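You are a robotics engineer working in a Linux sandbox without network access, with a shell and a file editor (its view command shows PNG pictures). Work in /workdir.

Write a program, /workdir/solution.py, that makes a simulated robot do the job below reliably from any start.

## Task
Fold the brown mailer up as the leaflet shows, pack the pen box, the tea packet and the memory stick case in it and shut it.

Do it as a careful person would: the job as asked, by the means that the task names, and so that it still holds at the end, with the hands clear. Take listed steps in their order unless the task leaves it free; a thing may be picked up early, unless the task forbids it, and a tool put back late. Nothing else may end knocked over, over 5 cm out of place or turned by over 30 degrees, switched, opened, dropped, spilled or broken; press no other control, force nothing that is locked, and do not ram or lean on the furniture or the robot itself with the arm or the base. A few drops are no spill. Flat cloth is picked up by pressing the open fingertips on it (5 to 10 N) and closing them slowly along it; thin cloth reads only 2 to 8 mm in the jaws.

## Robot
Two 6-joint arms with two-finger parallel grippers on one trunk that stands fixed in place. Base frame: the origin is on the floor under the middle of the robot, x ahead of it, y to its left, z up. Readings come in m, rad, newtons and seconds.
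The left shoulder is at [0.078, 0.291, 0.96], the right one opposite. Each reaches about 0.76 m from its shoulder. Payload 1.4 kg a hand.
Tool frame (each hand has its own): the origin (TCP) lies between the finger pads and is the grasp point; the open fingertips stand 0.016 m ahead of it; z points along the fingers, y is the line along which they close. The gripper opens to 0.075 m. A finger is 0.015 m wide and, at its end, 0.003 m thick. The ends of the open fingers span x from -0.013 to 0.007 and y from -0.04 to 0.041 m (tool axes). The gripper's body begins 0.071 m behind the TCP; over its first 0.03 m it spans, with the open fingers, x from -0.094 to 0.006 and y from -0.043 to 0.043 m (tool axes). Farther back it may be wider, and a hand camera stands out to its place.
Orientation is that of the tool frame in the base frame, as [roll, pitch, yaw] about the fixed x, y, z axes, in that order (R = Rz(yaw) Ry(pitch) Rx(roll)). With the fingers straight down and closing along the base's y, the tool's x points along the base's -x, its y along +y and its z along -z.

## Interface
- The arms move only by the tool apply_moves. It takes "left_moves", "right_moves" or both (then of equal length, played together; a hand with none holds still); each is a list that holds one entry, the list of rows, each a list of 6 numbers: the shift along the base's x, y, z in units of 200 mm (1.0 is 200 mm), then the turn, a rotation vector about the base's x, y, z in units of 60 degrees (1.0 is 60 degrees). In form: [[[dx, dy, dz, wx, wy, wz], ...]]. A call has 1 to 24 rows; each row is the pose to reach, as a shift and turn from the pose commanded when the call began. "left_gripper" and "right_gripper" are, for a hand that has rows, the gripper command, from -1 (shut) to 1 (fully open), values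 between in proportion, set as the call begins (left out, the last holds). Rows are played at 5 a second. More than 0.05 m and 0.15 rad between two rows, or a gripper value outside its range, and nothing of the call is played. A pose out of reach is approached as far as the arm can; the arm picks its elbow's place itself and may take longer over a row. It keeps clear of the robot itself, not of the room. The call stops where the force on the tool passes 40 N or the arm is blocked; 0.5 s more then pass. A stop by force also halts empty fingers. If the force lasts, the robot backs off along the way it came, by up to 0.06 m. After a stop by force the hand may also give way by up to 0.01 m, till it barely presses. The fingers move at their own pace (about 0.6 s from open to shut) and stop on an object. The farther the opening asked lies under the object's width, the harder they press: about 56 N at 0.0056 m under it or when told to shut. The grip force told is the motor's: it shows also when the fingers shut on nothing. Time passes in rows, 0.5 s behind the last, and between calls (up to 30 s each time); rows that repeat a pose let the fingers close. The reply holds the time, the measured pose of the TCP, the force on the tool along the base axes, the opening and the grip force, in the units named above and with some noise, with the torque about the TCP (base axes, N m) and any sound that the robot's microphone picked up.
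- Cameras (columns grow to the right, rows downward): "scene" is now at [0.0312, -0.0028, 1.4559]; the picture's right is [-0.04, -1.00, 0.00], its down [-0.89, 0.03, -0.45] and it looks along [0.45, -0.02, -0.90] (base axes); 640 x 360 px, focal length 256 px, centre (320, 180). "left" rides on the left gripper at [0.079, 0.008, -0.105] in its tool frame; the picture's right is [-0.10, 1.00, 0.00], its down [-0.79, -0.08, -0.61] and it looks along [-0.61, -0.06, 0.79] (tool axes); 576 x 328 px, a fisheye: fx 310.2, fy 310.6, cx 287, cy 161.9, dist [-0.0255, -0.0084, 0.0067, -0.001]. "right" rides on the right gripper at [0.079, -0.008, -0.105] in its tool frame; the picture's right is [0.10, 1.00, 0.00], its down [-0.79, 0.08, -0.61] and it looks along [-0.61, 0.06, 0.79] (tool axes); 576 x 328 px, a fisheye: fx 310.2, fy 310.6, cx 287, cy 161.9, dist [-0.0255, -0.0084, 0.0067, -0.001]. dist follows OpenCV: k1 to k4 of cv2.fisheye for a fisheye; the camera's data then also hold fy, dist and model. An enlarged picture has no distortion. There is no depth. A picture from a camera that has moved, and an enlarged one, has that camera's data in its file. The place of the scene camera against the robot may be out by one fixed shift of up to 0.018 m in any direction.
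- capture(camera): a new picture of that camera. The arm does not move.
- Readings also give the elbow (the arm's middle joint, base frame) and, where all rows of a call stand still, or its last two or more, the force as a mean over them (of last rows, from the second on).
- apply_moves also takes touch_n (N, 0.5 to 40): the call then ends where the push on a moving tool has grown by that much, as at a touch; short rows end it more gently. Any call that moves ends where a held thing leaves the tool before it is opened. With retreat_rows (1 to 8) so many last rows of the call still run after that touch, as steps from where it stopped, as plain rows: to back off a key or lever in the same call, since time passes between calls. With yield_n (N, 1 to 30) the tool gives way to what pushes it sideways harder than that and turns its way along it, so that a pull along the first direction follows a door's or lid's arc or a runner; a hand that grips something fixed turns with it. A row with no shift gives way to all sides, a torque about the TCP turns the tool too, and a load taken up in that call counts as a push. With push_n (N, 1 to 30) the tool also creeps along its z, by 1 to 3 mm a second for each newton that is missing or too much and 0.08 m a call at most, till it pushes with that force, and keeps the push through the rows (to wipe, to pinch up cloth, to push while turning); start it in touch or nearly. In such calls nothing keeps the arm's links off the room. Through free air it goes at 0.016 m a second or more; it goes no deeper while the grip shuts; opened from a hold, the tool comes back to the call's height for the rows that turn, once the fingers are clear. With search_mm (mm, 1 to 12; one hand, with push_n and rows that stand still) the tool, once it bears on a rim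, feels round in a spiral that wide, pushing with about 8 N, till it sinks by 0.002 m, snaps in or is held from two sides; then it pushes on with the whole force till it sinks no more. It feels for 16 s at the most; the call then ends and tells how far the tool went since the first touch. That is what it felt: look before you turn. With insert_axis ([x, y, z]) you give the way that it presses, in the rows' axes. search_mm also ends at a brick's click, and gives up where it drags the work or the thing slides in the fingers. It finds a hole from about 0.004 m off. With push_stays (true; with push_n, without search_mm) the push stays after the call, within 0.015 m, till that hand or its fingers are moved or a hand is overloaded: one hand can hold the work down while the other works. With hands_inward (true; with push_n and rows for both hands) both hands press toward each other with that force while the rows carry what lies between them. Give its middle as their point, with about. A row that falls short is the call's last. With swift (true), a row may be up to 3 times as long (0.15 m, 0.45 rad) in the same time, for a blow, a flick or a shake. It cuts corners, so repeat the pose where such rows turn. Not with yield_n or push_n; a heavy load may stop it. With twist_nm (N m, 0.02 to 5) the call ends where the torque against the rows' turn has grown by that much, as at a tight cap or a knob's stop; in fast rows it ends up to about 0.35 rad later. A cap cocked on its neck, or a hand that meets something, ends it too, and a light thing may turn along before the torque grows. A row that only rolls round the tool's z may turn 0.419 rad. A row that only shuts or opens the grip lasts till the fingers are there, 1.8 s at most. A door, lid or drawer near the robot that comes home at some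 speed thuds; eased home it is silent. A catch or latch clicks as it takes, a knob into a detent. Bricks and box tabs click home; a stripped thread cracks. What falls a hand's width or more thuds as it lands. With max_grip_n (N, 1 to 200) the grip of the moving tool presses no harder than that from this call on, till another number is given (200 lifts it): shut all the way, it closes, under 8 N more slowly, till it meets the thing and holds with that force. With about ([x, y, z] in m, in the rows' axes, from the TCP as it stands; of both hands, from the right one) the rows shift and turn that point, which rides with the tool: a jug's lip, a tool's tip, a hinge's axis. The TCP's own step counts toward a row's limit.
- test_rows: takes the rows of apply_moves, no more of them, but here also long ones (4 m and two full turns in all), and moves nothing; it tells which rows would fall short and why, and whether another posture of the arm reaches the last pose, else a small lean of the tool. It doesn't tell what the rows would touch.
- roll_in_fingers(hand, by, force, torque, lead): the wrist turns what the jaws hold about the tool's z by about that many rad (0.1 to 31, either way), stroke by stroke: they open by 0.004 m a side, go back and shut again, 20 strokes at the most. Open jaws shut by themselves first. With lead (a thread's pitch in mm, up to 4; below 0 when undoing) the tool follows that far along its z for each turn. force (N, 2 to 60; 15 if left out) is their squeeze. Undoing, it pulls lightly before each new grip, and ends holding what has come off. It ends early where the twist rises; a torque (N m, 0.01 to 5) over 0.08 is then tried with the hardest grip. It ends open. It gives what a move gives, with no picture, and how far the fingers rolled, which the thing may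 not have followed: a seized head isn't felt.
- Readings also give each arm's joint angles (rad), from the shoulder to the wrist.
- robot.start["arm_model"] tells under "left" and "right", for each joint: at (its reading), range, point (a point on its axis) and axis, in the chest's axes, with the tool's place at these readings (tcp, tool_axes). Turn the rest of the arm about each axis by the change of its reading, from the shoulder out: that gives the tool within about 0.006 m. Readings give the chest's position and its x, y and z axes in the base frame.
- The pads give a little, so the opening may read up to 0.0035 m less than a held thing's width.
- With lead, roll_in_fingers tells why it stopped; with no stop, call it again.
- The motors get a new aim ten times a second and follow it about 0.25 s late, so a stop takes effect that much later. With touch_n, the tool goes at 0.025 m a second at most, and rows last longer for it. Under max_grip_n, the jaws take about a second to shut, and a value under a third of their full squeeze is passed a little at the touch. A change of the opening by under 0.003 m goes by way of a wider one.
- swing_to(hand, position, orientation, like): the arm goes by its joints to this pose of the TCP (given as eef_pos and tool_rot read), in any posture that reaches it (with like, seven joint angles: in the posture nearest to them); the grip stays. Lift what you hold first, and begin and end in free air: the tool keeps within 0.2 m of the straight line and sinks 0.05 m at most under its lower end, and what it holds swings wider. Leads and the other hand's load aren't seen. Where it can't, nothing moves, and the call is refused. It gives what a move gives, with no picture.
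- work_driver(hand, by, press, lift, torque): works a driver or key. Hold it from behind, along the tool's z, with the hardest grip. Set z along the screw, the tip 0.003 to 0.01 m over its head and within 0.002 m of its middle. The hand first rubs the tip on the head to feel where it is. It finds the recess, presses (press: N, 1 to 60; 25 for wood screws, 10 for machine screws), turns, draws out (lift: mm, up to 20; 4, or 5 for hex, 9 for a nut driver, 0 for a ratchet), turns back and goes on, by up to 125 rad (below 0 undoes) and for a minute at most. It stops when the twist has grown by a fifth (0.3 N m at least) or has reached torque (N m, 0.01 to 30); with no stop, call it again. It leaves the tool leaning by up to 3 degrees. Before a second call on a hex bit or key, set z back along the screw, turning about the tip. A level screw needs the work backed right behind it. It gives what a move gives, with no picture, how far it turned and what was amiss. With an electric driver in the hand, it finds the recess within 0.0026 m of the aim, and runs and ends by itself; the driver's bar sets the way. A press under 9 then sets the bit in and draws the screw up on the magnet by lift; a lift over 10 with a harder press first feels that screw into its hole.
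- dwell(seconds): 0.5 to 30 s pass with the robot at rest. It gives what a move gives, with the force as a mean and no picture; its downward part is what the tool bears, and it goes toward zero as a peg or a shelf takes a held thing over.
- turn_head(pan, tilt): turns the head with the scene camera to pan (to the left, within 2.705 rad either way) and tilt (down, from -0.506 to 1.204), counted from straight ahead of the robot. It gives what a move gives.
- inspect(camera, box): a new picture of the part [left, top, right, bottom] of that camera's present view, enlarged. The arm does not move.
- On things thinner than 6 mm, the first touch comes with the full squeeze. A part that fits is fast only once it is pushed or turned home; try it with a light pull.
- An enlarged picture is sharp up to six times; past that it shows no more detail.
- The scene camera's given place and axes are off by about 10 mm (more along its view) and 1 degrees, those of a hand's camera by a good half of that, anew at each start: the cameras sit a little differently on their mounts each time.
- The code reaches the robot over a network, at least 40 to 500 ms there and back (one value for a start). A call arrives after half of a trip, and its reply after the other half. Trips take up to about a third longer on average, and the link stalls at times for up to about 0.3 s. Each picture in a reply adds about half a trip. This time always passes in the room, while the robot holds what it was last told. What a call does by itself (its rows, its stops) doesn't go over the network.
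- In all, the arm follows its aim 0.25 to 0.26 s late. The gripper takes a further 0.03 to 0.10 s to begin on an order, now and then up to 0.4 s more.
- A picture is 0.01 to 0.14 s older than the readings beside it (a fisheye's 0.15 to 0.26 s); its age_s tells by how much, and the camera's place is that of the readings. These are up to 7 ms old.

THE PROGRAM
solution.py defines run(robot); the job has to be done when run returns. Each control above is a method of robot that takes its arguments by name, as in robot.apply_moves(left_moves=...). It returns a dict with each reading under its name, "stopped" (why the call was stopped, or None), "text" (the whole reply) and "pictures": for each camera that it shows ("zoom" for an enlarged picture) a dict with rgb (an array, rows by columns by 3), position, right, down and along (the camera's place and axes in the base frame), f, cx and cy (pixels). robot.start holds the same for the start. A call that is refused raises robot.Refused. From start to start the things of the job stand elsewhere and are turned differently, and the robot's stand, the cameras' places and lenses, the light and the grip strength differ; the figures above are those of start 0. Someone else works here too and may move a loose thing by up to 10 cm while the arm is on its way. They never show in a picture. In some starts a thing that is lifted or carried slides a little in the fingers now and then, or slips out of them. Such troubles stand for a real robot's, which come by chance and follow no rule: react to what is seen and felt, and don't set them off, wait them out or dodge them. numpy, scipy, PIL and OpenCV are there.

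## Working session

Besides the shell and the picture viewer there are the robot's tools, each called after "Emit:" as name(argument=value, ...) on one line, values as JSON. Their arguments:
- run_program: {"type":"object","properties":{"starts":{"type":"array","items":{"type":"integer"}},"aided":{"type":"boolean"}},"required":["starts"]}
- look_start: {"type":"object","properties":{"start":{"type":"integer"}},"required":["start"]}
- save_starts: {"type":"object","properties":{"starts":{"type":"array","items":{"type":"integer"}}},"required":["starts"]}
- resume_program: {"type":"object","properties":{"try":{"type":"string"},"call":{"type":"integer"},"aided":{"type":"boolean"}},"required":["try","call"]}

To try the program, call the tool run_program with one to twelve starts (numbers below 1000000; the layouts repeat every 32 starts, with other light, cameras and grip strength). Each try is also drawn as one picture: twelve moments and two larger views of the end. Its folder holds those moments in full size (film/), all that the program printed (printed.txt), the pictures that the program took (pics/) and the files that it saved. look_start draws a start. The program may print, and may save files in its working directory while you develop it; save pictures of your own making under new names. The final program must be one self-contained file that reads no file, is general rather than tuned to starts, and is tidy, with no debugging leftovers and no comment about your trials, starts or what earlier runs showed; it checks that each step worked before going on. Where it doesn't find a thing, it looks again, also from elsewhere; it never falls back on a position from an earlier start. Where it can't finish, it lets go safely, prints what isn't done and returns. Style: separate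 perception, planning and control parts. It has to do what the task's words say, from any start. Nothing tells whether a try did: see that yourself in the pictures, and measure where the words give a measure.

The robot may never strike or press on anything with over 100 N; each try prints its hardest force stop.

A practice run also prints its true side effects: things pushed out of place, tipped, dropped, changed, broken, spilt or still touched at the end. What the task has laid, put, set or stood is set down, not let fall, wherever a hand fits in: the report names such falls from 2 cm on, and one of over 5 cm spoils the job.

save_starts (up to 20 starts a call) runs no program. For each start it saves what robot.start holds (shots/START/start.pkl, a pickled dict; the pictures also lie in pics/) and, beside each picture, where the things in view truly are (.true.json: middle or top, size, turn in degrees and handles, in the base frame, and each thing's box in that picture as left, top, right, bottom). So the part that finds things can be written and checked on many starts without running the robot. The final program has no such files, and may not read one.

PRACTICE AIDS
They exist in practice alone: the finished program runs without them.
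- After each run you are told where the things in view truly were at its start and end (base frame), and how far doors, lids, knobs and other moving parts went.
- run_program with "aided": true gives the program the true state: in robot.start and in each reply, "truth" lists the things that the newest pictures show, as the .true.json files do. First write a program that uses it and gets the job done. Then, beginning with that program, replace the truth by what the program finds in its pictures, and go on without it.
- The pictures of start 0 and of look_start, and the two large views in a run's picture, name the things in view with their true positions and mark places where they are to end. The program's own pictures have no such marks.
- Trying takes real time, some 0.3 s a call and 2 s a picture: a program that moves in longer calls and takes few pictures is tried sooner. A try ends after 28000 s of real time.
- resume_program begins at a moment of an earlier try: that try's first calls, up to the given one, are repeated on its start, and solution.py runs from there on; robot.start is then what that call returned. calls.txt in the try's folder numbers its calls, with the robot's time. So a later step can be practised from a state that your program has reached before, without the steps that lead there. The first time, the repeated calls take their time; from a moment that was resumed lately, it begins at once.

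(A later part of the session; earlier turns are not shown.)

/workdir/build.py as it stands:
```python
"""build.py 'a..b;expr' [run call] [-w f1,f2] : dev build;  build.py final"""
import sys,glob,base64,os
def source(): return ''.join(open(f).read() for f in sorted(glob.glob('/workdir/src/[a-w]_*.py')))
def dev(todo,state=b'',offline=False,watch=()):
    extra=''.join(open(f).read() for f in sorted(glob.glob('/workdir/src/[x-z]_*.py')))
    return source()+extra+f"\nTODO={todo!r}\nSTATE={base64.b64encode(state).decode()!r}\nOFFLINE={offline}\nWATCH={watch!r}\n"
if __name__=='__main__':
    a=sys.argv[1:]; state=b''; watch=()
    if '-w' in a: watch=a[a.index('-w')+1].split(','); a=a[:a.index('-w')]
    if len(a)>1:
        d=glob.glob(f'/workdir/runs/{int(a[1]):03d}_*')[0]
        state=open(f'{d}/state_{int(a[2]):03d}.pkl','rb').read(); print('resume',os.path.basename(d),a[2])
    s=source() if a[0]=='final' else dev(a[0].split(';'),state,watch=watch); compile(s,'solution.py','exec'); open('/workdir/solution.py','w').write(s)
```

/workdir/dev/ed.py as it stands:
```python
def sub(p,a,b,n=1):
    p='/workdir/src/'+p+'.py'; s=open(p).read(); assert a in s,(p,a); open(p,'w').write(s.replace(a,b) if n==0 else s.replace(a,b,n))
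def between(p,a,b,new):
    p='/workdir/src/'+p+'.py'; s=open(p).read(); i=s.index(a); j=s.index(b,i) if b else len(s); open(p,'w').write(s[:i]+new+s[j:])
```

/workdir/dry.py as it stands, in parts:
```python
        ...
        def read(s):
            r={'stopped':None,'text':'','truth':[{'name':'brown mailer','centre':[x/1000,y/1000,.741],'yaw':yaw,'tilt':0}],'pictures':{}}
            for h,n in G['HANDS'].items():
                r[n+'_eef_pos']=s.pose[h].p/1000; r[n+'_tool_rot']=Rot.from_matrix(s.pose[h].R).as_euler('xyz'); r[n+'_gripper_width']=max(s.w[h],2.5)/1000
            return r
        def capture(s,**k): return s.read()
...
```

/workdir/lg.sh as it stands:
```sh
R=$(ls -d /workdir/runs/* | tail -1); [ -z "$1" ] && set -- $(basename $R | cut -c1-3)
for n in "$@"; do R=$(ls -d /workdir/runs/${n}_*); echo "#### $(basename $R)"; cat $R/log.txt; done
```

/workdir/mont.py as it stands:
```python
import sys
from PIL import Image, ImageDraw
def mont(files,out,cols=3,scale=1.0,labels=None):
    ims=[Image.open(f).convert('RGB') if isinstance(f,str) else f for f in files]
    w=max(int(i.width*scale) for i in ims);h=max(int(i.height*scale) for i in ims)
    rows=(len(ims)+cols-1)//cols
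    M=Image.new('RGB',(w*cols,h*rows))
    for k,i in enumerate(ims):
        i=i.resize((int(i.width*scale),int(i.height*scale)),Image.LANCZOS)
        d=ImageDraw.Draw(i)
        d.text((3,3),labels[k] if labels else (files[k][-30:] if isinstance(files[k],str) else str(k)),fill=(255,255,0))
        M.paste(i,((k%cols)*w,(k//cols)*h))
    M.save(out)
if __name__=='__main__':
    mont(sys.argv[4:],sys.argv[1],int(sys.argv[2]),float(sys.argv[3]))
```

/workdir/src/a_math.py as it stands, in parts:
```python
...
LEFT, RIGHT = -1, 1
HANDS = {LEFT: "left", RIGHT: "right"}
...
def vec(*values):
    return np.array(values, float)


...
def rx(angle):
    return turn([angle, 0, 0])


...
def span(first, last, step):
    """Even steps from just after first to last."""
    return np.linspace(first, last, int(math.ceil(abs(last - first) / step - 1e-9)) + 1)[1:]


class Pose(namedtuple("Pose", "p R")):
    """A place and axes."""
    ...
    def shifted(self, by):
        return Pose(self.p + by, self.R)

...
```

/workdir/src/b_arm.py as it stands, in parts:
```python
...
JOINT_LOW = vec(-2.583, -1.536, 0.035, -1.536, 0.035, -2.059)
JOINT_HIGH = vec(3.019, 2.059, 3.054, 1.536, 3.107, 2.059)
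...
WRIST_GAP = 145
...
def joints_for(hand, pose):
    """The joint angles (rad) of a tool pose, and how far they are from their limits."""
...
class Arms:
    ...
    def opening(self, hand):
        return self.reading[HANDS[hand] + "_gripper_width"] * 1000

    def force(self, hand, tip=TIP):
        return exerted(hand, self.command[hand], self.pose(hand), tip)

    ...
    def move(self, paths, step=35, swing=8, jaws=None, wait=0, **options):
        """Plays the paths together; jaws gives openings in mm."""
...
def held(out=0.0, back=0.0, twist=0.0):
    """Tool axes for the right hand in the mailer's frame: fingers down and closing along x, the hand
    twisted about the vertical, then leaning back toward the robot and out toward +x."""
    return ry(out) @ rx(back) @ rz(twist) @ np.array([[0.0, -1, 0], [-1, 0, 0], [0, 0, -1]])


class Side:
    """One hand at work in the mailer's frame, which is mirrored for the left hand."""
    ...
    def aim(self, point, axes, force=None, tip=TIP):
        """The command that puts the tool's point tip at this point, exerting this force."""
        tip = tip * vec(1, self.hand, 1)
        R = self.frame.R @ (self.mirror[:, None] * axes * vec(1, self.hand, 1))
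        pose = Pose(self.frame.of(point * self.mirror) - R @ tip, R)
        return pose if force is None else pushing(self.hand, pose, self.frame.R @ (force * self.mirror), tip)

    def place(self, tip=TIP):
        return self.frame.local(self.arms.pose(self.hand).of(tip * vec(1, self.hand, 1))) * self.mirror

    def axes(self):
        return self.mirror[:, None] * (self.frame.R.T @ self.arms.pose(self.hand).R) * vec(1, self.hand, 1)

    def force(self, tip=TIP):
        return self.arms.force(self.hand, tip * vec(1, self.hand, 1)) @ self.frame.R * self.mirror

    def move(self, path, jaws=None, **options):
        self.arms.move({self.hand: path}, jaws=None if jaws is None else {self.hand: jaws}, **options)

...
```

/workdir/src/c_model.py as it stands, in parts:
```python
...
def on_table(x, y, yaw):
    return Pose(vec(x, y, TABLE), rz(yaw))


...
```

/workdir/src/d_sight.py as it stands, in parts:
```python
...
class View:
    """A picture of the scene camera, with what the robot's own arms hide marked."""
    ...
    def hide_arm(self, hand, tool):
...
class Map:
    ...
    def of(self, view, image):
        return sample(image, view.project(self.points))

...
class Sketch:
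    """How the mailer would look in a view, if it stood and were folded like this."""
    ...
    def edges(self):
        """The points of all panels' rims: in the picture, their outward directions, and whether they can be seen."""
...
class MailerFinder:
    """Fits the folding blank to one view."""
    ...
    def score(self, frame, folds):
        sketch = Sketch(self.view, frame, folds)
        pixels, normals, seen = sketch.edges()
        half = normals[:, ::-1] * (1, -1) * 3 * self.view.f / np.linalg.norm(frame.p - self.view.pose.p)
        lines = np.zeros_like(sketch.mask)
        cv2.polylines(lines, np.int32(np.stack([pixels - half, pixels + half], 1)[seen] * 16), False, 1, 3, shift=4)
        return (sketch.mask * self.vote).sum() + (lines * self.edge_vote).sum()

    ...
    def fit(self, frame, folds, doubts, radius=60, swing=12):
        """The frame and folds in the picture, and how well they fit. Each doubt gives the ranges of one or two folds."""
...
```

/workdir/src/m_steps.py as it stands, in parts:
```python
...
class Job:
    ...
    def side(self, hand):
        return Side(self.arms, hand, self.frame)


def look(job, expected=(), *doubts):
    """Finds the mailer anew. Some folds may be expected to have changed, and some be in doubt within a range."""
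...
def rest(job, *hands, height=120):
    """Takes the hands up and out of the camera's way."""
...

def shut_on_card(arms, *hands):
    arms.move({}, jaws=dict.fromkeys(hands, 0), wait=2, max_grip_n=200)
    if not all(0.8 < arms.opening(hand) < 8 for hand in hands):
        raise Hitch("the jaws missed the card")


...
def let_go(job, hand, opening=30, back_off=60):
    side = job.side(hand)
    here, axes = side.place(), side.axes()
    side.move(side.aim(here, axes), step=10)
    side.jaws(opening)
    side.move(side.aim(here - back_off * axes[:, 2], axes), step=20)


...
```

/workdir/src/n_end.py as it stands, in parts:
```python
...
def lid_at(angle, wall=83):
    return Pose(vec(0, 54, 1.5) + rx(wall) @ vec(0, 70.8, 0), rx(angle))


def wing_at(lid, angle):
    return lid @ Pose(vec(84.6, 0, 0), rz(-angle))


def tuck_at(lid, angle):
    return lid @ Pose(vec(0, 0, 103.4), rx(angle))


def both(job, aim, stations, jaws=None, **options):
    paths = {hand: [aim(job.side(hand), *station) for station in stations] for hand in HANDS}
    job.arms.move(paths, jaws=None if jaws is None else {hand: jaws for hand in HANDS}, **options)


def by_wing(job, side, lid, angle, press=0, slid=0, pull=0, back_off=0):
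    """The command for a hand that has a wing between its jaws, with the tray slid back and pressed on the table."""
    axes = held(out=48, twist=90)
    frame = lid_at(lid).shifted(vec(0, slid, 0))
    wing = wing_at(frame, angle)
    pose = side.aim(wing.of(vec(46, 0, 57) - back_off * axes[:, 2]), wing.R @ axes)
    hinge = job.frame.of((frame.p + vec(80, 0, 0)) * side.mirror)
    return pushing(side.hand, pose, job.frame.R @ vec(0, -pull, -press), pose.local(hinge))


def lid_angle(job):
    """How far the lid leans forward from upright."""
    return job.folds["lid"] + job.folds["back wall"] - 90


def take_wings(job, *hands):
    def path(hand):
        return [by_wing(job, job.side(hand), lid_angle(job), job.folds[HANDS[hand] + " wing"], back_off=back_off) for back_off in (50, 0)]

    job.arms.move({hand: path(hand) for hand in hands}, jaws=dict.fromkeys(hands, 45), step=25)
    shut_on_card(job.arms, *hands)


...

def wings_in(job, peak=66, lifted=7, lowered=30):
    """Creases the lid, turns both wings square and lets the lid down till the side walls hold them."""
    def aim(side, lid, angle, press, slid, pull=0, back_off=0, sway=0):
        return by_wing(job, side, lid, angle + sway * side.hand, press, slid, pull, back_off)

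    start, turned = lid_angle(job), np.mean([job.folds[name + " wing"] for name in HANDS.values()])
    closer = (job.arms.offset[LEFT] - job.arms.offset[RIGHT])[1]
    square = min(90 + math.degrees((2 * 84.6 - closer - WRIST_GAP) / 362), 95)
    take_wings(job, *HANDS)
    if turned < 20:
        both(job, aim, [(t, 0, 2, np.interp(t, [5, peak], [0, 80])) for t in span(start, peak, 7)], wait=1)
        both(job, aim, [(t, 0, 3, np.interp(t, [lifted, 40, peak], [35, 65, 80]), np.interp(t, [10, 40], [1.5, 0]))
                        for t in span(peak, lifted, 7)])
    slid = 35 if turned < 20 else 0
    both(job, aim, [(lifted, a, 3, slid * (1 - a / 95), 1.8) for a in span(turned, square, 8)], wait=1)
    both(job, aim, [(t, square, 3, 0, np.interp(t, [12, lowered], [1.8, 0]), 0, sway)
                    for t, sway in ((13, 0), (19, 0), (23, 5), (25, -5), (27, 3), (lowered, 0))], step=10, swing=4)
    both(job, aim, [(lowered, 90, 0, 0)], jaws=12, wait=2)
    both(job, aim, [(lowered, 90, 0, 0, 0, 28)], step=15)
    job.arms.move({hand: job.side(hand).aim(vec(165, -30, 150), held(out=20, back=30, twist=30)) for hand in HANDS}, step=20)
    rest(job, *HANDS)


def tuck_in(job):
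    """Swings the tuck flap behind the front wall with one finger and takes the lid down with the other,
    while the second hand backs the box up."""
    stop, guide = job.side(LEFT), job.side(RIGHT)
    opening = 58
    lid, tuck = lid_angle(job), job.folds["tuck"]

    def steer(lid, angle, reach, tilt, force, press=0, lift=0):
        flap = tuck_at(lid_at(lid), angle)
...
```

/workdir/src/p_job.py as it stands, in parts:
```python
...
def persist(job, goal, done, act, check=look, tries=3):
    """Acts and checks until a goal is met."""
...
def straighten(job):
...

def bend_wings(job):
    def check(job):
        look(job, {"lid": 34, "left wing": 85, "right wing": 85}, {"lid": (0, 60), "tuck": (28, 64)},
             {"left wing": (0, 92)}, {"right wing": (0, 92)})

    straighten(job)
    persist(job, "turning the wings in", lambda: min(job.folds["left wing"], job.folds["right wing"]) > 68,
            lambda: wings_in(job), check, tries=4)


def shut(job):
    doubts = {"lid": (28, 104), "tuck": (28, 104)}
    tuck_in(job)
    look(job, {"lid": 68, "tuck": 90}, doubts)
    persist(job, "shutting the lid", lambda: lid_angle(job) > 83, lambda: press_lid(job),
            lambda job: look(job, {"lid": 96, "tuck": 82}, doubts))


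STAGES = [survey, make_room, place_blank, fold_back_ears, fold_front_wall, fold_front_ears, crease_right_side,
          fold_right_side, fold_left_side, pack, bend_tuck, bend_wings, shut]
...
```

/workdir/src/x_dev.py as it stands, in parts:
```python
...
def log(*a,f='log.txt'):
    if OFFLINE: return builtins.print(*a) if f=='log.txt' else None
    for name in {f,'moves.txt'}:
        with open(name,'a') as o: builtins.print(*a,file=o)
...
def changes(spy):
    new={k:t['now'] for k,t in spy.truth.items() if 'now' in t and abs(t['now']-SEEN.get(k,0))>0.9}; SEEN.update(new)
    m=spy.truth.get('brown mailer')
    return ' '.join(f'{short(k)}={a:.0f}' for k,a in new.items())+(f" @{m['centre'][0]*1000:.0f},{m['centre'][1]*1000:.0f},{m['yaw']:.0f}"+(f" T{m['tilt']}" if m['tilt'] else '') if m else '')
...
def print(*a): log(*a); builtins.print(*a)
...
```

```bash
cd /workdir && sh lg.sh; grep "wings_in:\|tuck_in:\|press_lid" $(ls -d runs/* | tail -1)/moves.txt | cut -c1-175 | head -40
```

```text
#### 070_start5
319 look q0.93 lid -3/? tuck 51/? e-5,-1,-0.3  @390,33,-87
== bend_tuck done 319 t624  @390,33,-87
  !! 328 wings_in:15 stopped in row 7 (left hand): the held thing left the tool; the commanded pose is now the measured one
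338 look q0.97 lid 32/? tuck 48/46 Lw 36/35 Rw 86/86 e-4,-1,-0.6  @384,37,-91
  !! 339 take_wings:4 right hand out of reach: row 13 (row 13: the arm would meet the robot's body; short by 0.017 m and 0.052 rad)
  HITCH 340 the jaws missed the card
345 look q0.97 lid 31/? tuck 48/46 Lw 36/35 Rw 86/86 e-5,-1,-0.6  @384,37,-91
  !! 346 take_wings:4 right hand out of reach: row 13 (row 13: the arm would meet the robot's body; short by 0.01 m and 0.035 rad)
  HITCH 347 the jaws missed the card
352 look q0.98 lid 31/? tuck 49/46 Lw 36/35 Rw 87/86 e-4,-1,-0.6  @384,37,-91
  !! 353 take_wings:4 right hand out of reach: row 13 (row 13: the arm would meet the robot's body; short by 0.023 m and 0.087 rad)
  HITCH 354 the jaws missed the card
359 look q0.98 lid 31/? tuck 49/46 Lw 36/35 Rw 86/86 e-5,-1,-0.6  @384,37,-91
Stopped: turning the wings in: the jaws missed the card. Not done: bend wings, shut
END FW=88 Rfe=90 Lfe=90 Row=90 Low=90 BW=82 Riw=96 Rwt=83 Lwt=81 Rbe=90 Lbe=90 Liw=98 Lw=35 lid=34 Rw=86 tuck=46 p[  0 -12  11] t[-17 -12  27] m[-11  33  11]
323 wings_in:10 r[135  91  93] F[-1.1  0.4 -2.4] w2.0 l[129  93 105] F[-0.5  1.1 -4.1] w2.3 Lwt=81 Liw=98 Lw=1 Rw=-1 @468,32,-88
325 wings_in:11 r[134  88 129] F[-1.  -0.9 -4.4] w2.0 l[129  95 128] F[ 1.4 -3.1 -2.3] w2.3 lid=15 @422,32,-89
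327 wings_in:14 r[ 90  16 123] F[-0.1 -4.6 -2.1] w3.8 l[ 88  18 126] F[ 0.2 -5.6 -1.7] w8.0 Lw=82 Rw=84 @389,33,-91 T1
  !! 328 wings_in:15 stopped in row 7 (left hand): the held thing left the tool; the commanded pose is now the measured one
330 wings_in:15 r[ 76  -5 103] F[ 0.8  0.1 -3.8] w2.1 l[ 90 -13  83] F[-0.2  1.6 -0.7] w0.0 Riw=96 Rwt=83 Lw=35 Rw=87 @385,44,-92
332 wings_in:17 r[82 -8 96] F[0.3 1.4 0.3] w12.2 l[84 -7 97] F[0.  0.7 0.1] w11.9  @385,44,-92
334 wings_in:18 r[ 81 -34 101] F[ 0.9 -1.1  1.8] w12.2 l[ 85 -34 103] F[0.  0.2 0.3] w11.9  @384,42,-93
336 wings_in:19 r[165 -32 150] F[-0.4  1.2 -1.3] w12.2 l[164 -31 149] F[ 0.3 -0.1  0.3] w11.9  @384,37,-91
```

```bash
cd /workdir && ls runs/070_start5/pics | grep png | tr '\n' ' '; python3 - <<'E'
import numpy as np
ns={}; exec(''.join(open(f'src/{f}.py').read() for f in('a_math','b_arm','c_model','n_end')),ns); globals().update(ns)
def m(hand,X,lid,ang,slid,lean,r0=40):
    S=Side(None,hand,on_table(X,40,-90)); w=wing_at(lid_at(lid).shifted(vec(0,slid,0)),ang); P=S.aim(w.of(vec(r0,0,57)),w.R@held(out=lean,twist=90))
    q,mm=joints_for(hand,P); return f'{mm:.2f}/j{np.argmin(np.minimum(q-JOINT_LOW,JOINT_HIGH-q))+1}'
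print()
for lean in (48,55):
  for hand in HANDS:
    print(lean,hand,[m(hand,388,*a,lean) for a in((-5,0,0),(66,0,80),(66,0,50),(7,0,30),(7,45,30),(7,93,30),(30,93,30),(30,93,0))])
E
```

```text
352_zoom.png 367_zoom.png 371_scene.png 373_scene.png 375_scene.png 378_scene.png 380_scene.png 382_scene.png 384_scene.png 386_zoom.png 393_zoom.png 400_zoom.png 408_zoom.png 
48 -1 ['0.52/j4', '0.25/j4', '0.14/j4', '0.60/j6', '0.66/j3', '0.70/j3', '0.21/j4', '0.19/j4']
48 1 ['0.71/j5', '0.22/j4', '0.12/j4', '0.77/j5', '0.76/j3', '0.87/j5', '0.48/j4', '0.50/j4']
55 -1 ['0.52/j4', '0.29/j4', '0.18/j4', '0.54/j6', '0.55/j3', '0.59/j3', '-0.16/j4', '-0.23/j4']
55 1 ['0.59/j5', '0.20/j4', '0.10/j4', '0.64/j5', '0.64/j3', '0.78/j5', '0.11/j4', '0.09/j4']
```

```bash
cd /workdir && python3 - <<'E'
from PIL import Image
from mont import mont
P='runs/070_start5/pics/'
mont([Image.open(P+f'{n}_scene.png').crop((215,70,415,250)) for n in (373,375,378)],'v/a.png',3,2.0,['373','375','378'])
E
```

```text
(no output)
```

View /workdir/v/a.png

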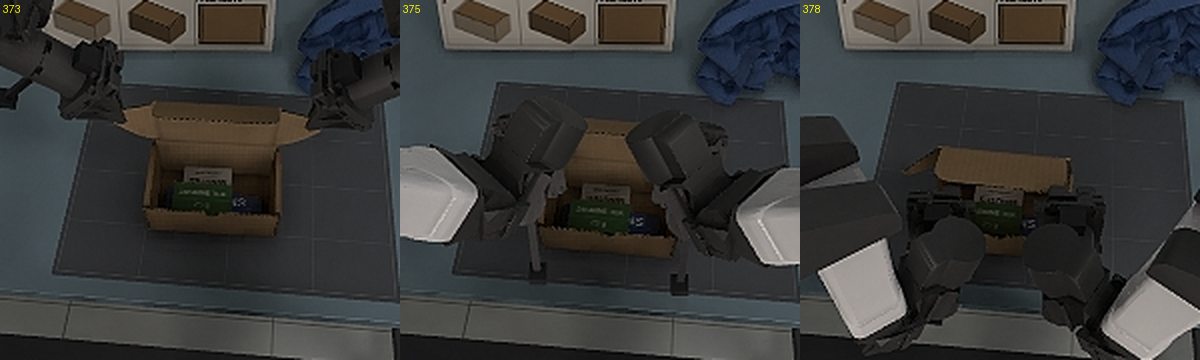

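```bash
cd /workdir && cat > src/y_try.py <<'E'

def wing_test(job,peak=66,lifted=7):
    def aim(side, lid, angle, press, slid, pull=0, back_off=0, sway=0):
        return by_wing(job, side, lid, angle + sway * side.hand, press, slid, pull, back_off)
    start=lid_angle(job); R=job.arms.robot
    def show(tag,pics=False):
        R.capture(camera='scene')
        if pics:
            for h in HANDS.values(): cv2.imwrite(f'w_{tag}_{h}.png',R.capture(camera=h)['pictures'][h]['rgb'][...,::-1])
        out=[]
        for h in HANDS:
            S=job.side(h); n=S.axes()[:,1]
            out.append(f"{S.place().round().astype(int)} a{np.degrees(np.arctan2(-n[0],-n[1]))%180:.0f} F{S.force()} w{job.arms.opening(h):.1f} g{job.arms.reading[HANDS[h]+'_grasp_force']:.0f}")
        log(tag,*out,changes(R))
    take_wings(job,*HANDS); show('t',True)
    both(job, aim, [(t, 0, 2, np.interp(t, [5, peak], [0, 80])) for t in span(start, peak, 7)], wait=1)
    both(job, aim, [(t, 0, 3, np.interp(t, [lifted, 40, peak], [30, 65, 80]), np.interp(t, [10, 40], [1.5, 0])) for t in span(peak, lifted, 7)]); show('0')
    a0=0
    for a1 in (30,55,70,80,92):
        both(job, aim, [(lifted, a, 2, 30) for a in span(a0, a1, 8)], wait=1); a0=a1; show(str(a1),a1 in(55,92))
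E
python3 build.py 'wing_test' 70 319
```

```text
resume 070_start5 319
```

Emit:
resume_program(try="070_start5", call=319, aided=true)

```text
start 5: the program ran to its end; ended at 645 s after 22 calls; force stops 0; side effects: mailer right dust is still touched; mailer left dust is still touched; mailer flap is still touched; picture: runs/071_start5/film.png
truly, at the start (base frame, m): brown mailer middle [0.38, 0.131, 0.741], turned -70.0 degrees; pen box middle [0.31, -0.154, 0.748], turned -85.0 degrees; brown mailer inside top [0.383, 0.132, 0.743], turned -70.0 degrees; tea packet middle [0.427, -0.253, 0.748], turned 165.0 degrees; memory stick case middle [0.539, -0.307, 0.748], turned -60.0 degrees; brown mailer front wall middle [0.296, 0.1, 0.741], turned to 0.0 degrees (shut 90.0, open 0.0); brown mailer right front ear middle [0.336, -0.009, 0.741], turned to -0.0 degrees (shut 90.0, open 0.0); brown mailer left front ear middle [0.257, 0.21, 0.741], turned to -0.0 degrees (shut 90.0, open 0.0); brown mailer right outer wall middle [0.424, 0.007, 0.741], turned to -0.0 degrees (shut 90.0, open 0.0); brown mailer left outer wall middle [0.335, 0.254, 0.741], turned to -0.0 degrees (shut 90.0, open 0.0); brown mailer back wall middle [0.464, 0.161, 0.741], turned to -0.0 degrees (shut 90.0, open 0.0); brown mailer right inner wall middle [0.45, -0.066, 0.741], turned to 0.0 degrees (shut 90.0, open 0.0); brown mailer right wall top middle [0.437, -0.03, 0.741], turned to 0.0 degrees (shut 90.0, open 0.0); brown mailer left wall top middle [0.322, 0.291, 0.741], turned to 0.0 degrees (shut 90.0, open 0.0); brown mailer right back ear middle [0.502, 0.051, 0.741], turned to 0.0 degrees (shut 90.0, open 0.0); brown mailer left back ear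 middle [0.423, 0.27, 0.741], turned to 0.0 degrees (shut 90.0, open 0.0)
truly, at the end (base frame, m): brown mailer middle [0.416, 0.035, 0.744], turned -91.0 degrees; pen box middle [0.402, 0.035, 0.754], turned -94.0 degrees; brown mailer inside top [0.42, 0.035, 0.745], turned -91.0 degrees; tea packet middle [0.403, 0.051, 0.77], turned -91.0 degrees; memory stick case middle [0.449, 0.047, 0.752], turned 89.0 degrees; brown mailer right lid wing middle [0.45, -0.052, 0.861], turned to 85.8 degrees (shut 90.0, open 0.0); brown mailer left lid wing middle [0.453, 0.121, 0.861], turned to 85.8 degrees (shut 90.0, open 0.0); brown mailer right wall top middle [0.418, -0.058, 0.815], turned to 81.6 degrees (shut 90.0, open 0.0); brown mailer left wall top middle [0.421, 0.127, 0.815], turned to 80.7 degrees (shut 90.0, open 0.0); brown mailer right inner wall middle [0.416, -0.054, 0.781], turned to 97.8 degrees (shut 90.0, open 0.0); brown mailer left inner wall middle [0.419, 0.124, 0.781], turned to 98.6 degrees (shut 90.0, open 0.0); brown mailer right outer wall middle [0.416, -0.061, 0.78], turned to 89.6 degrees (shut 90.0, open 0.0); brown mailer left outer wall middle [0.419, 0.131, 0.779], turned to 89.6 degrees (shut 90.0, open 0.0); brown mailer right back ear middle [0.451, -0.058, 0.779], turned to 89.8 degrees (shut 90.0, open 0.0); brown mailer right front ear middle [0.385, -0.057, 0.78], turned to 89.5 degrees (shut 90.0, open 0.0); brown mailer left front ear middle [0.388, 0.128, 0.78], turned to 89.5 degrees (shut 90.0, open 0.0)
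truly, parts that move: brown mailer front wall turns from 90 (shut) to 0 (open) degrees: 0 at the start, 0 to 87.7 on the way, 87.7 at the end; brown mailer right front ear turns from 90 (shut) to 0 (open) degrees: -0 at the start, -0 to 89.5 on the way, 89.5 at the end; brown mailer left front ear turns from 90 (shut) to 0 (open) degrees: -0 at the start, -0 to 89.5 on the way, 89.5 at the end; brown mailer right outer wall turns from 90 (shut) to 0 (open) degrees: -0 at the start, -0 to 89.6 on the way, 89.6 at the end; brown mailer left outer wall turns from 90 (shut) to 0 (open) degrees: -0 at the start, -0 to 89.7 on the way, 89.6 at the end; brown mailer back wall turns from 90 (shut) to 0 (open) degrees: -0 at the start, -0 to 82.6 on the way, 82.5 at the end; brown mailer right inner wall turns from 90 (shut) to 0 (open) degrees: 0 at the start, 0 to 97.8 on the way, 97.8 at the end; brown mailer right wall top turns from 90 (shut) to 0 (open) degrees: 0 at the start, 0 to 81.6 on the way, 81.6 at the end
```

```bash
cd /workdir && sh lg.sh | cut -c1-190; R=$(ls -d runs/* | tail -1); python3 mont.py v/a.png 3 0.7 $R/w_t_left.png $R/w_55_left.png $R/w_92_left.png $R/w_t_right.png $R/w_55_right.png $R/w_92_right.png
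```

```text
#### 071_start5
t [132  78 128] a179 F[-0.2 -0.9  0.2] w2.2 g51 [132  66 128] a1 F[-0.6  1.1 -0.5] w2.2 g51  @383,36,-91 T1
0 [129  93 131] a179 F[ 1.3 -3.4 -2.7] w2.3 g51 [136  83 126] a2 F[-1.  -1.5 -3.7] w2.2 g51  @420,33,-90
30 [122  73 132] a29 F[ 2.2 -3.1 -0.7] w2.2 g51 [128  62 123] a31 F[-0.8  0.4 -2.5] w2.2 g51  @422,34,-91
55 [108  57 131] a54 F[ 2.2 -3.9 -0.3] w2.2 g50 [114  48 120] a56 F[ 0.5 -1.3 -0.8] w2.2 g51 lid=16 @421,36,-91
70 [ 98  49 129] a70 F[ 1.  -2.5 -1.4] w2.1 g51 [102  39 119] a70 F[ 0.2  0.6 -2.2] w2.2 g51  @418,39,-92
80 [ 90  44 128] a78 F[ 0.8 -0.1 -3. ] w2.3 g52 [ 97  42 119] a81 F[ 0.8 -2.7  0.4] w2.2 g51  @418,33,-90
92 [ 85  48 131] a92 F[ 0.4 -2.6 -1.9] w6.2 g51 [ 89  44 122] a94 F[ 0.2 -2.6 -0.4] w2.8 g51  @416,35,-91 T2
== wing_test done 341 t644  @416,35,-91 T2
END FW=88 Rfe=90 Lfe=90 Row=90 Low=90 BW=82 Riw=98 Rwt=82 Lwt=81 Rbe=90 Lbe=90 Liw=99 Lw=86 lid=16 Rw=86 tuck=49 p[  0 -14  14] t[-16 -13  30] m[-13  33  12]
```

View /workdir/v/a.png

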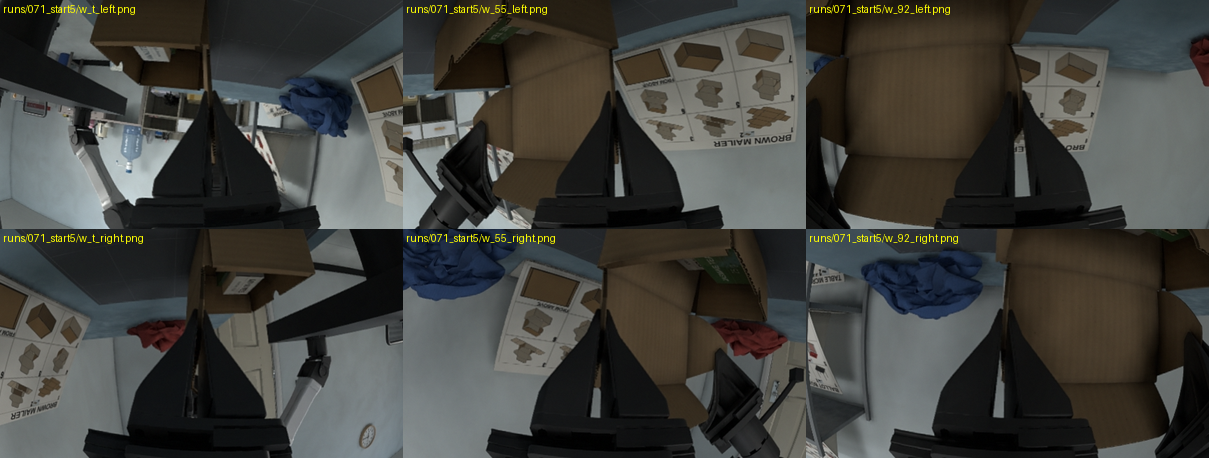

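```bash
cd /workdir && rm src/y_try.py; python3 - <<'E'
import numpy as np
ns={}; exec(''.join(open(f'src/{f}.py').read() for f in('a_math','b_arm','c_model','n_end')),ns); globals().update(ns)
def mm(hand,P):
    q,m=joints_for(hand,P); return f'{m:.2f}/j{np.argmin(np.minimum(q-JOINT_LOW,JOINT_HIGH-q))+1}'
def m(hand,X,Y,lid,ang,slid,lean,r0=47):
    S=Side(None,hand,on_table(X,Y,-90)); w=wing_at(lid_at(lid).shifted(vec(0,slid,0)),ang); return mm(hand,S.aim(w.of(vec(r0,0,57)),w.R@held(out=lean,twist=90)))
for Y in (40,10):
  for lean in (55,):
    for hand in HANDS:
      print(Y,lean,hand,[m(hand,388,Y,*a,lean) for a in((-5,0,0),(66,0,80),(7,0,80),(7,93,80),(26,93,80),(30,93,80),(26,98,80),(26,88,80),(26,93,50))])
for X in (400,440,470,490):
    L,R=(Side(None,h,on_table(X,40,-90)) for h in HANDS)
    def steer(lid,angle,reach,tilt):
        return mm(RIGHT,R.aim(tuck_at(lid_at(lid),angle).of(vec(0,4,reach)),rx(tilt)@held(out=28,twist=90),None,vec(0,30,16)))
    print(X,[mm(LEFT,L.aim(vec(a-10,70+b,56+c),held(out=50,back=-4,twist=90))) for a,b,c in((0,0,0),(0,15,0),(100,20,50))],[steer(*a) for a in((27,48,54,16),(43,78,49,31),(47,108,42,17),(69,108,42,29),(69,108,42,7))],mm(RIGHT,R.aim(lid_at(88).of(vec(86,3,84)),held(out=4,back=10,twist=90))))
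E
grep -h -o '"name": "[^"]*"' shots/*/pics/*scene.true.json | sort | uniq -c | sort -rn | grep -v mailer | head -20
```

```text
40 55 -1 ['0.50/j4', '0.31/j4', '0.50/j6', '0.73/j3', '0.14/j4', '-0.07/j4', '0.21/j4', '0.09/j4', '0.09/j4']
40 55 1 ['0.59/j5', '0.20/j4', '0.62/j5', '0.84/j5', '0.36/j4', '0.15/j4', '0.45/j4', '0.29/j4', '0.34/j4']
10 55 -1 ['0.57/j5', '0.24/j4', '0.59/j5', '0.81/j3', '0.22/j4', '0.01/j4', '0.30/j4', '0.16/j4', '0.18/j4']
10 55 1 ['0.58/j5', '0.22/j4', '0.60/j5', '0.87/j3', '0.27/j4', '0.06/j4', '0.36/j4', '0.21/j4', '0.24/j4']
400 ['0.70/j5', '0.70/j5', '0.57/j4'] ['0.89/j4', '1.04/j3', '1.18/j4', '1.01/j3', '1.12/j4'] 0.82/j4
440 ['0.64/j5', '0.49/j5', '0.40/j4'] ['0.82/j4', '1.16/j3', '1.12/j4', '1.14/j3', '0.99/j4'] 0.76/j4
470 ['0.34/j5', '0.19/j4', '0.10/j4'] ['0.63/j4', '1.14/j6', '0.95/j4', '1.14/j6', '0.76/j4'] 0.69/j4
490 ['0.14/j4', '-0.01/j3', '-0.10/j4'] ['0.49/j4', '1.12/j6', '0.80/j4', '1.11/j6', '0.60/j4'] 0.62/j4
     32 "name": "tea packet"
     32 "name": "pen box"
     32 "name": "memory stick case"
```

```bash
cd /workdir && python3 - <<'E'
exec(open('dev/ed.py').read())
sub('n_end','''    axes = held(out=48, twist=90)
    frame = lid_at(lid)''','''    axes = held(out=54, twist=90)
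    frame = lid_at(lid)''')
sub('n_end','vec(46, 0, 57) - back_off','vec(47, 0, 57) - back_off')
between('n_end','def wings_in','def tuck_in','''def wings_in(job, peak=68, lifted=7, lowered=27):
    """Creases the lid, turns both wings square and lets the lid down till the side walls hold them.
    The tray is slid back meanwhile, for the sake of the wrists."""
    start, turned = lid_angle(job), np.mean([job.folds[name + " wing"] for name in HANDS.values()])
    back = (job.frame.p - job.stand.p)[0]
    closer = (job.arms.offset[LEFT] - job.arms.offset[RIGHT])[1]
    square = min(90 + math.degrees((2 * 84.6 - closer - WRIST_GAP) / 380), 95)

    def aim(side, lid, angle, press, slid=60, sway=0, back_off=0):
        return by_wing(job, side, lid, angle + sway * side.hand, press, slid - back, back_off=back_off)

    take_wings(job, *HANDS)
    both(job, aim, [(start, a, 2, back) for a in span(turned + 1, 0, 8)]
         + [(t, 0, 2, np.interp(t, [5, peak], [back, 80])) for t in span(start, peak, 7)], wait=1)
    both(job, aim, [(t, 0, 3, np.interp(t, [lifted, peak], [60, 80])) for t in span(peak, lifted, 7)]
         + [(lifted, a, 2.5) for a in span(0, square, 8)], wait=1)
    both(job, aim, [(t, square, 2.5, 60, sway) for t, sway in ((13, 0), (19, 0), (22, 4), (24, -4), (26, 2), (lowered, 0))], step=10, swing=4)
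    both(job, aim, [(lowered, 90, 0)], jaws=12, wait=2)
    both(job, aim, [(lowered, 90, 0, 60, 0, 28)], step=15)
    job.frame = job.frame.shifted(job.frame.R @ vec(0, 60 - back, 0))
    job.arms.move({hand: job.side(hand).aim(vec(165, -40, 150), held(out=20, back=30, twist=30)) for hand in HANDS}, step=20)
    rest(job, *HANDS)


def lift_lid(job, hand):
    """Stands the lid up again by the wing that is still outside."""
    side, angle = job.side(hand), job.folds[HANDS[hand] + " wing"]
    take_wings(job, hand)
    side.move([by_wing(job, side, t, angle, 4) for t in span(lid_angle(job), 0, 6)], wait=2)
    let_go(job, hand, 30, 40)
    rest(job, hand)


''')
between('p_job','def bend_wings','def shut','''def bend_wings(job):
    def outside():
        return [hand for hand, name in HANDS.items() if job.folds[name + " wing"] < 68]

    def act():
        if len(outside()) == 1:
            lift_lid(job, *outside())
        else:
            wings_in(job)

    def check(job):
        look(job, {"lid": 34, "left wing": 85, "right wing": 85}, {"lid": (0, 60), "tuck": (28, 64)},
             {"left wing": (0, 92)}, {"right wing": (0, 92)})

    straighten(job)
    persist(job, "turning the wings in", lambda: not outside(), act, check, tries=6)


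''')
E
python3 build.py 'bend_wings..' 70 319 -w wings_in,tuck_in,press_lid
```

```text
resume 070_start5 319
```

Emit:
resume_program(try="070_start5", call=319, aided=true)

```text
start 5: the program ran to its end; ended at 686 s after 41 calls; force stops 0; side effects: none; picture: runs/072_start5/film.png
truly, at the start (base frame, m): brown mailer middle [0.38, 0.131, 0.741], turned -70.0 degrees; pen box middle [0.31, -0.154, 0.748], turned -85.0 degrees; brown mailer inside top [0.383, 0.132, 0.743], turned -70.0 degrees; tea packet middle [0.427, -0.253, 0.748], turned 165.0 degrees; memory stick case middle [0.539, -0.307, 0.748], turned -60.0 degrees; brown mailer front wall middle [0.296, 0.1, 0.741], turned to 0.0 degrees (shut 90.0, open 0.0); brown mailer right front ear middle [0.336, -0.009, 0.741], turned to -0.0 degrees (shut 90.0, open 0.0); brown mailer left front ear middle [0.257, 0.21, 0.741], turned to -0.0 degrees (shut 90.0, open 0.0); brown mailer right outer wall middle [0.424, 0.007, 0.741], turned to -0.0 degrees (shut 90.0, open 0.0); brown mailer left outer wall middle [0.335, 0.254, 0.741], turned to -0.0 degrees (shut 90.0, open 0.0); brown mailer back wall middle [0.464, 0.161, 0.741], turned to -0.0 degrees (shut 90.0, open 0.0); brown mailer right inner wall middle [0.45, -0.066, 0.741], turned to 0.0 degrees (shut 90.0, open 0.0); brown mailer right wall top middle [0.437, -0.03, 0.741], turned to 0.0 degrees (shut 90.0, open 0.0); brown mailer left wall top middle [0.322, 0.291, 0.741], turned to 0.0 degrees (shut 90.0, open 0.0); brown mailer right back ear middle [0.502, 0.051, 0.741], turned to 0.0 degrees (shut 90.0, open 0.0); brown mailer left back ear middle [0.423, 0.27, 0.741], turned to 0.0 degrees (shut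 90.0, open 0.0)
truly, at the end (base frame, m): brown mailer middle [0.446, 0.034, 0.741], turned -90.0 degrees; pen box middle [0.433, 0.035, 0.751], turned -93.0 degrees; brown mailer inside top [0.45, 0.034, 0.743], turned -90.0 degrees; tea packet middle [0.432, 0.051, 0.767], turned -90.0 degrees; memory stick case middle [0.479, 0.052, 0.751], turned 90.0 degrees; red t-shirt middle [0.48, 0.628, 0.77]; brown mailer left front ear middle [0.414, 0.127, 0.777], turned to 89.5 degrees (shut 90.0, open 0.0); brown mailer left wall top middle [0.446, 0.127, 0.813], turned to 80.4 degrees (shut 90.0, open 0.0); brown mailer left outer wall middle [0.446, 0.13, 0.777], turned to 89.7 degrees (shut 90.0, open 0.0); brown mailer left lid wing middle [0.451, 0.12, 0.806], turned to 88.8 degrees (shut 90.0, open 0.0); brown mailer left inner wall middle [0.446, 0.123, 0.779], turned to 99.0 degrees (shut 90.0, open 0.0); brown mailer left back ear middle [0.48, 0.127, 0.778], turned to 89.7 degrees (shut 90.0, open 0.0); brown mailer tuck flap middle [0.402, 0.034, 0.818], turned to 94.2 degrees (shut 90.0, open 0.0); brown mailer right front ear middle [0.415, -0.058, 0.777], turned to 89.5 degrees (shut 90.0, open 0.0); brown mailer right wall top middle [0.446, -0.058, 0.813], turned to 81.6 degrees (shut 90.0, open 0.0); brown mailer front wall middle [0.391, 0.034, 0.777], turned to 87.6 degrees (shut 90.0, open 0.0)
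truly, parts that move: brown mailer front wall turns from 90 (shut) to 0 (open) degrees: 0 at the start, 0 to 87.7 on the way, 87.6 at the end; brown mailer right front ear turns from 90 (shut) to 0 (open) degrees: -0 at the start, -0 to 89.5 on the way, 89.5 at the end; brown mailer left front ear turns from 90 (shut) to 0 (open) degrees: -0 at the start, -0 to 89.5 on the way, 89.5 at the end; brown mailer right outer wall turns from 90 (shut) to 0 (open) degrees: -0 at the start, -0 to 89.6 on the way, 89.6 at the end; brown mailer left outer wall turns from 90 (shut) to 0 (open) degrees: -0 at the start, -0 to 89.7 on the way, 89.7 at the end; brown mailer back wall turns from 90 (shut) to 0 (open) degrees: -0 at the start, -0 to 82.5 on the way, 82.5 at the end; brown mailer right inner wall turns from 90 (shut) to 0 (open) degrees: 0 at the start, 0 to 97.8 on the way, 97.8 at the end; brown mailer right wall top turns from 90 (shut) to 0 (open) degrees: 0 at the start, 0 to 81.6 on the way, 81.6 at the end
```

```bash
cd /workdir && sh lg.sh; grep "wings_in:\|tuck_in:\|press_lid" $(ls -d runs/* | tail -1)/moves.txt | cut -c1-175 | head -30
```

```text
#### 072_start5
335 look q0.96 lid 26/? tuck 49/43 Lw 89/87 Rw 93/? e-4,-2,0.1  @453,37,-92
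== bend_wings done 335 t649  @453,37,-92
360 look q0.98 lid 106/? tuck 71/94 e-5,-1,0.1  @446,34,-90
== shut done 360 t686  @446,34,-90
END FW=88 Rfe=90 Lfe=90 Row=90 Low=90 BW=82 Riw=98 Rwt=82 Lwt=80 Rbe=90 Lbe=90 Liw=99 Lw=89 lid=77 Rw=89 tuck=94 p[ -1 -13  11] t[-17 -14  27] m[-18  33  11]
323 wings_in:12 r[136  98  90] F[-1.2  0.1 -2.3] w2.2 l[130  99 104] F[-0.6  1.2 -4.3] w2.2 Lwt=80 Liw=99 Lw=1 Rw=0 @476,32,-89
325 wings_in:14 r[ 86  79 119] F[ 0.7 -4.   0.1] w2.2 l[ 80  78 126] F[ 0.7 -0.4 -3.2] w2.2 Lw=94 Rw=89 @454,36,-90
327 wings_in:16 r[84 62 99] F[-0.  -1.2 -2.2] w2.2 l[ 81  63 107] F[ 0.2  0.6 -4. ] w2.2 Lw=97 @453,37,-92 T1
329 wings_in:17 r[ 85  61 100] F[ 0.  -0.3  0.4] w12.2 l[ 86  65 104] F[-0.2 -1.7  0.1] w12.0 Lw=89 Rw=87 @453,37,-92
331 wings_in:18 r[ 85  36 102] F[ 0.6 -3.3  1.9] w12.2 l[ 87  37 102] F[ 0.5 -5.4  2.8] w12.0 Lw=87 @453,37,-92
333 wings_in:20 r[164 -41 150] F[ 0.   0.1 -0.1] w12.2 l[165 -42 150] F[-0.1  0.3 -0.3] w12.0  @453,37,-92
338 tuck_in:20 l[-9 73 57] F[-0.2 -0.3 -0.3] w0.2 lid=39 @448,36,-89
340 tuck_in:22 r[  3  11 208] F[-0.2 -0.   0.1] w58.1  @448,36,-89
342 tuck_in:23 r[  1 -19 167] F[-0.1 -0.8 -0.2] w58.1 l[-9 72 57] F[-0.  -0.3 -0.1] w0.2 Lw=88 lid=48 Rw=88 tuck=53 @448,36,-89
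344 tuck_in:24 r[  2 -22 145] F[-1.1  2.4 -2.5] w58.2 l[-9 70 57] F[-0.5 -0.9 -0.5] w0.2 lid=54 tuck=75 @448,37,-89
346 tuck_in:25 r[  3 -10 129] F[-1.1  3.9 -2.9] w58.2 l[-10  69  57] F[-0.2 -2.2 -0.4] w0.2 lid=55 tuck=101 @448,37,-89
348 tuck_in:26 r[  2  -2 118] F[-0.7  3.8 -2.7] w58.2 l[-10  69  57] F[-0.2 -2.5 -0.4] w0.2 tuck=114 @448,37,-89
350 tuck_in:27 r[  3 -11  75] F[ 1.   0.4 -0.8] w58.2 l[-10  71  57] F[-0.3 -0.7 -0.4] w0.2 lid=79 tuck=113 @448,36,-89
352 tuck_in:30 r[  2 -14  84] F[-0.5  0.1 -4. ] w57.9 l[-10  72  56] F[ 0.1 -0.3  0.2] w0.2 lid=75 tuck=108 @448,36,-89
354 tuck_in:30 r[  3 -19  85] F[ 0.1 -1.1 -2.6] w75.1 l[-10  72  56] F[ 0.2 -0.4  0.2] w0.2 lid=77 tuck=94 @449,36,-89
356 tuck_in:32 r[ 25 -30 150] F[ 1.2 -0.6  2. ] w75.1  @446,34,-90
358 tuck_in:33 l[ 90  92 118] F[-0.2 -0.  -0.5] w0.2  @446,34,-90
```

```bash
cd /workdir && cat > dev/t_look.py <<'E'
"""t_look.py RUN:CALL ... : redo a look offline, draw the fit"""
import sys,glob,pickle,time; sys.path.insert(0,'/workdir'); import build
exec(build.source()); from mont import mont; from PIL import Image
def load(run,call):
    d=pickle.load(open(glob.glob(f'/workdir/runs/{int(run):03d}_*')[0]+'/look_%03d.pkl'%int(call),'rb')) if '_' not in str(run) else pickle.load(open(f'/workdir/runs/{run}/look_%03d.pkl'%int(call),'rb'))
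    v=View(d['pic'],Pose(*d['mount']),d['cast'])
    for h in HANDS: v.hide_arm(h,Pose(*d['poses'][h]))
    if isinstance(d['doubts'],dict): d['doubts']=[d['doubts']] if d['doubts'] else []
    return d,v
def draw(d,v,F,folds,im=None,col=(0,255,255)):
    im=d['pic']['rgb'].copy() if im is None else im; px,_,seen=Sketch(v,F,folds).edges()
    for p in px[seen]: cv2.circle(im,np.int32(p*16).tolist(),8,col,-1,shift=4)
    return im
if __name__=='__main__':
    ims=[]
    for a in sys.argv[1:]:
        d,v=load(*a.split(':')); F,f,q=MailerFinder(v).fit(Pose(*d['frame']),d['folds'],d['doubts'],*d['more'])
        print(a,'q%.2f'%q,{k:(round(f[k]),d['true'].get(k)) for g in d['doubts'] for k in g}); ims+=[Image.fromarray(d['pic']['rgb']),Image.fromarray(draw(d,v,F,f))]
    mont(ims,'/workdir/v/a.png',2,0.85,['']*len(ims))
E
python3 dev/t_look.py 72:335 72:360
```

```text
72:335 q0.96 {'lid': (26, None), 'tuck': (49, 42.6), 'left wing': (89, 87.2), 'right wing': (93, None)}
72:360 q0.98 {'lid': (106, None), 'tuck': (71, 94.2)}
```

View /workdir/v/a.png

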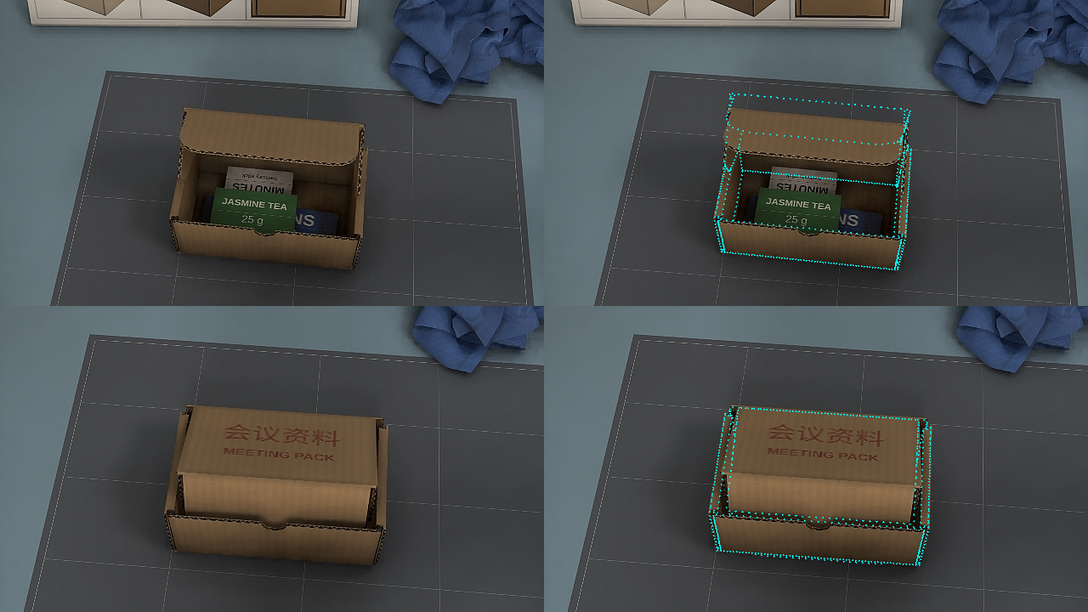

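```bash
cd /workdir && python3 - <<'E'
import sys; sys.argv=['x']; __name__='m'; exec(open('dev/t_look.py').read())
ims=[]
for a,true in (('72:335',{'lid':39,'tuck':43}),('72:360',{'lid':77,'tuck':94})):
    d,v=load(*a.split(':')); M=MailerFinder(v); F,f,q=M.fit(Pose(*d['frame']),d['folds'],d['doubts'],*d['more'])
    for g in (f,{**f,**true}):
        S=Sketch(v,F,g); print(a,g['lid'],g['tuck'],g['back wall'],g['front wall'],round(M.score(F,g)),round((S.mask*M.vote).sum()))
    g=lambda x: Image.fromarray(np.uint8(np.clip(x,0,1)*255)[80:330,150:500]).convert('RGB')
    ims+=[g(M.vote/2+.5),g(M.edge_vote/2+.3),Image.fromarray(draw(d,v,F,{**f,**true})[80:330,150:500])]
mont(ims,'v/a.png',3,1,['']*6)
E
```

```text
72:335 26.323809661895062 48.681985880961925 83.64740675338692 89.7743664987412 24333 18491
72:335 39 43 83.64740675338692 89.7743664987412 25634 19654
72:360 105.99999855408859 71.0 83.64740675338692 89.7743664987412 50063 42524
72:360 77 94 83.64740675338692 89.7743664987412 49282 42602
```

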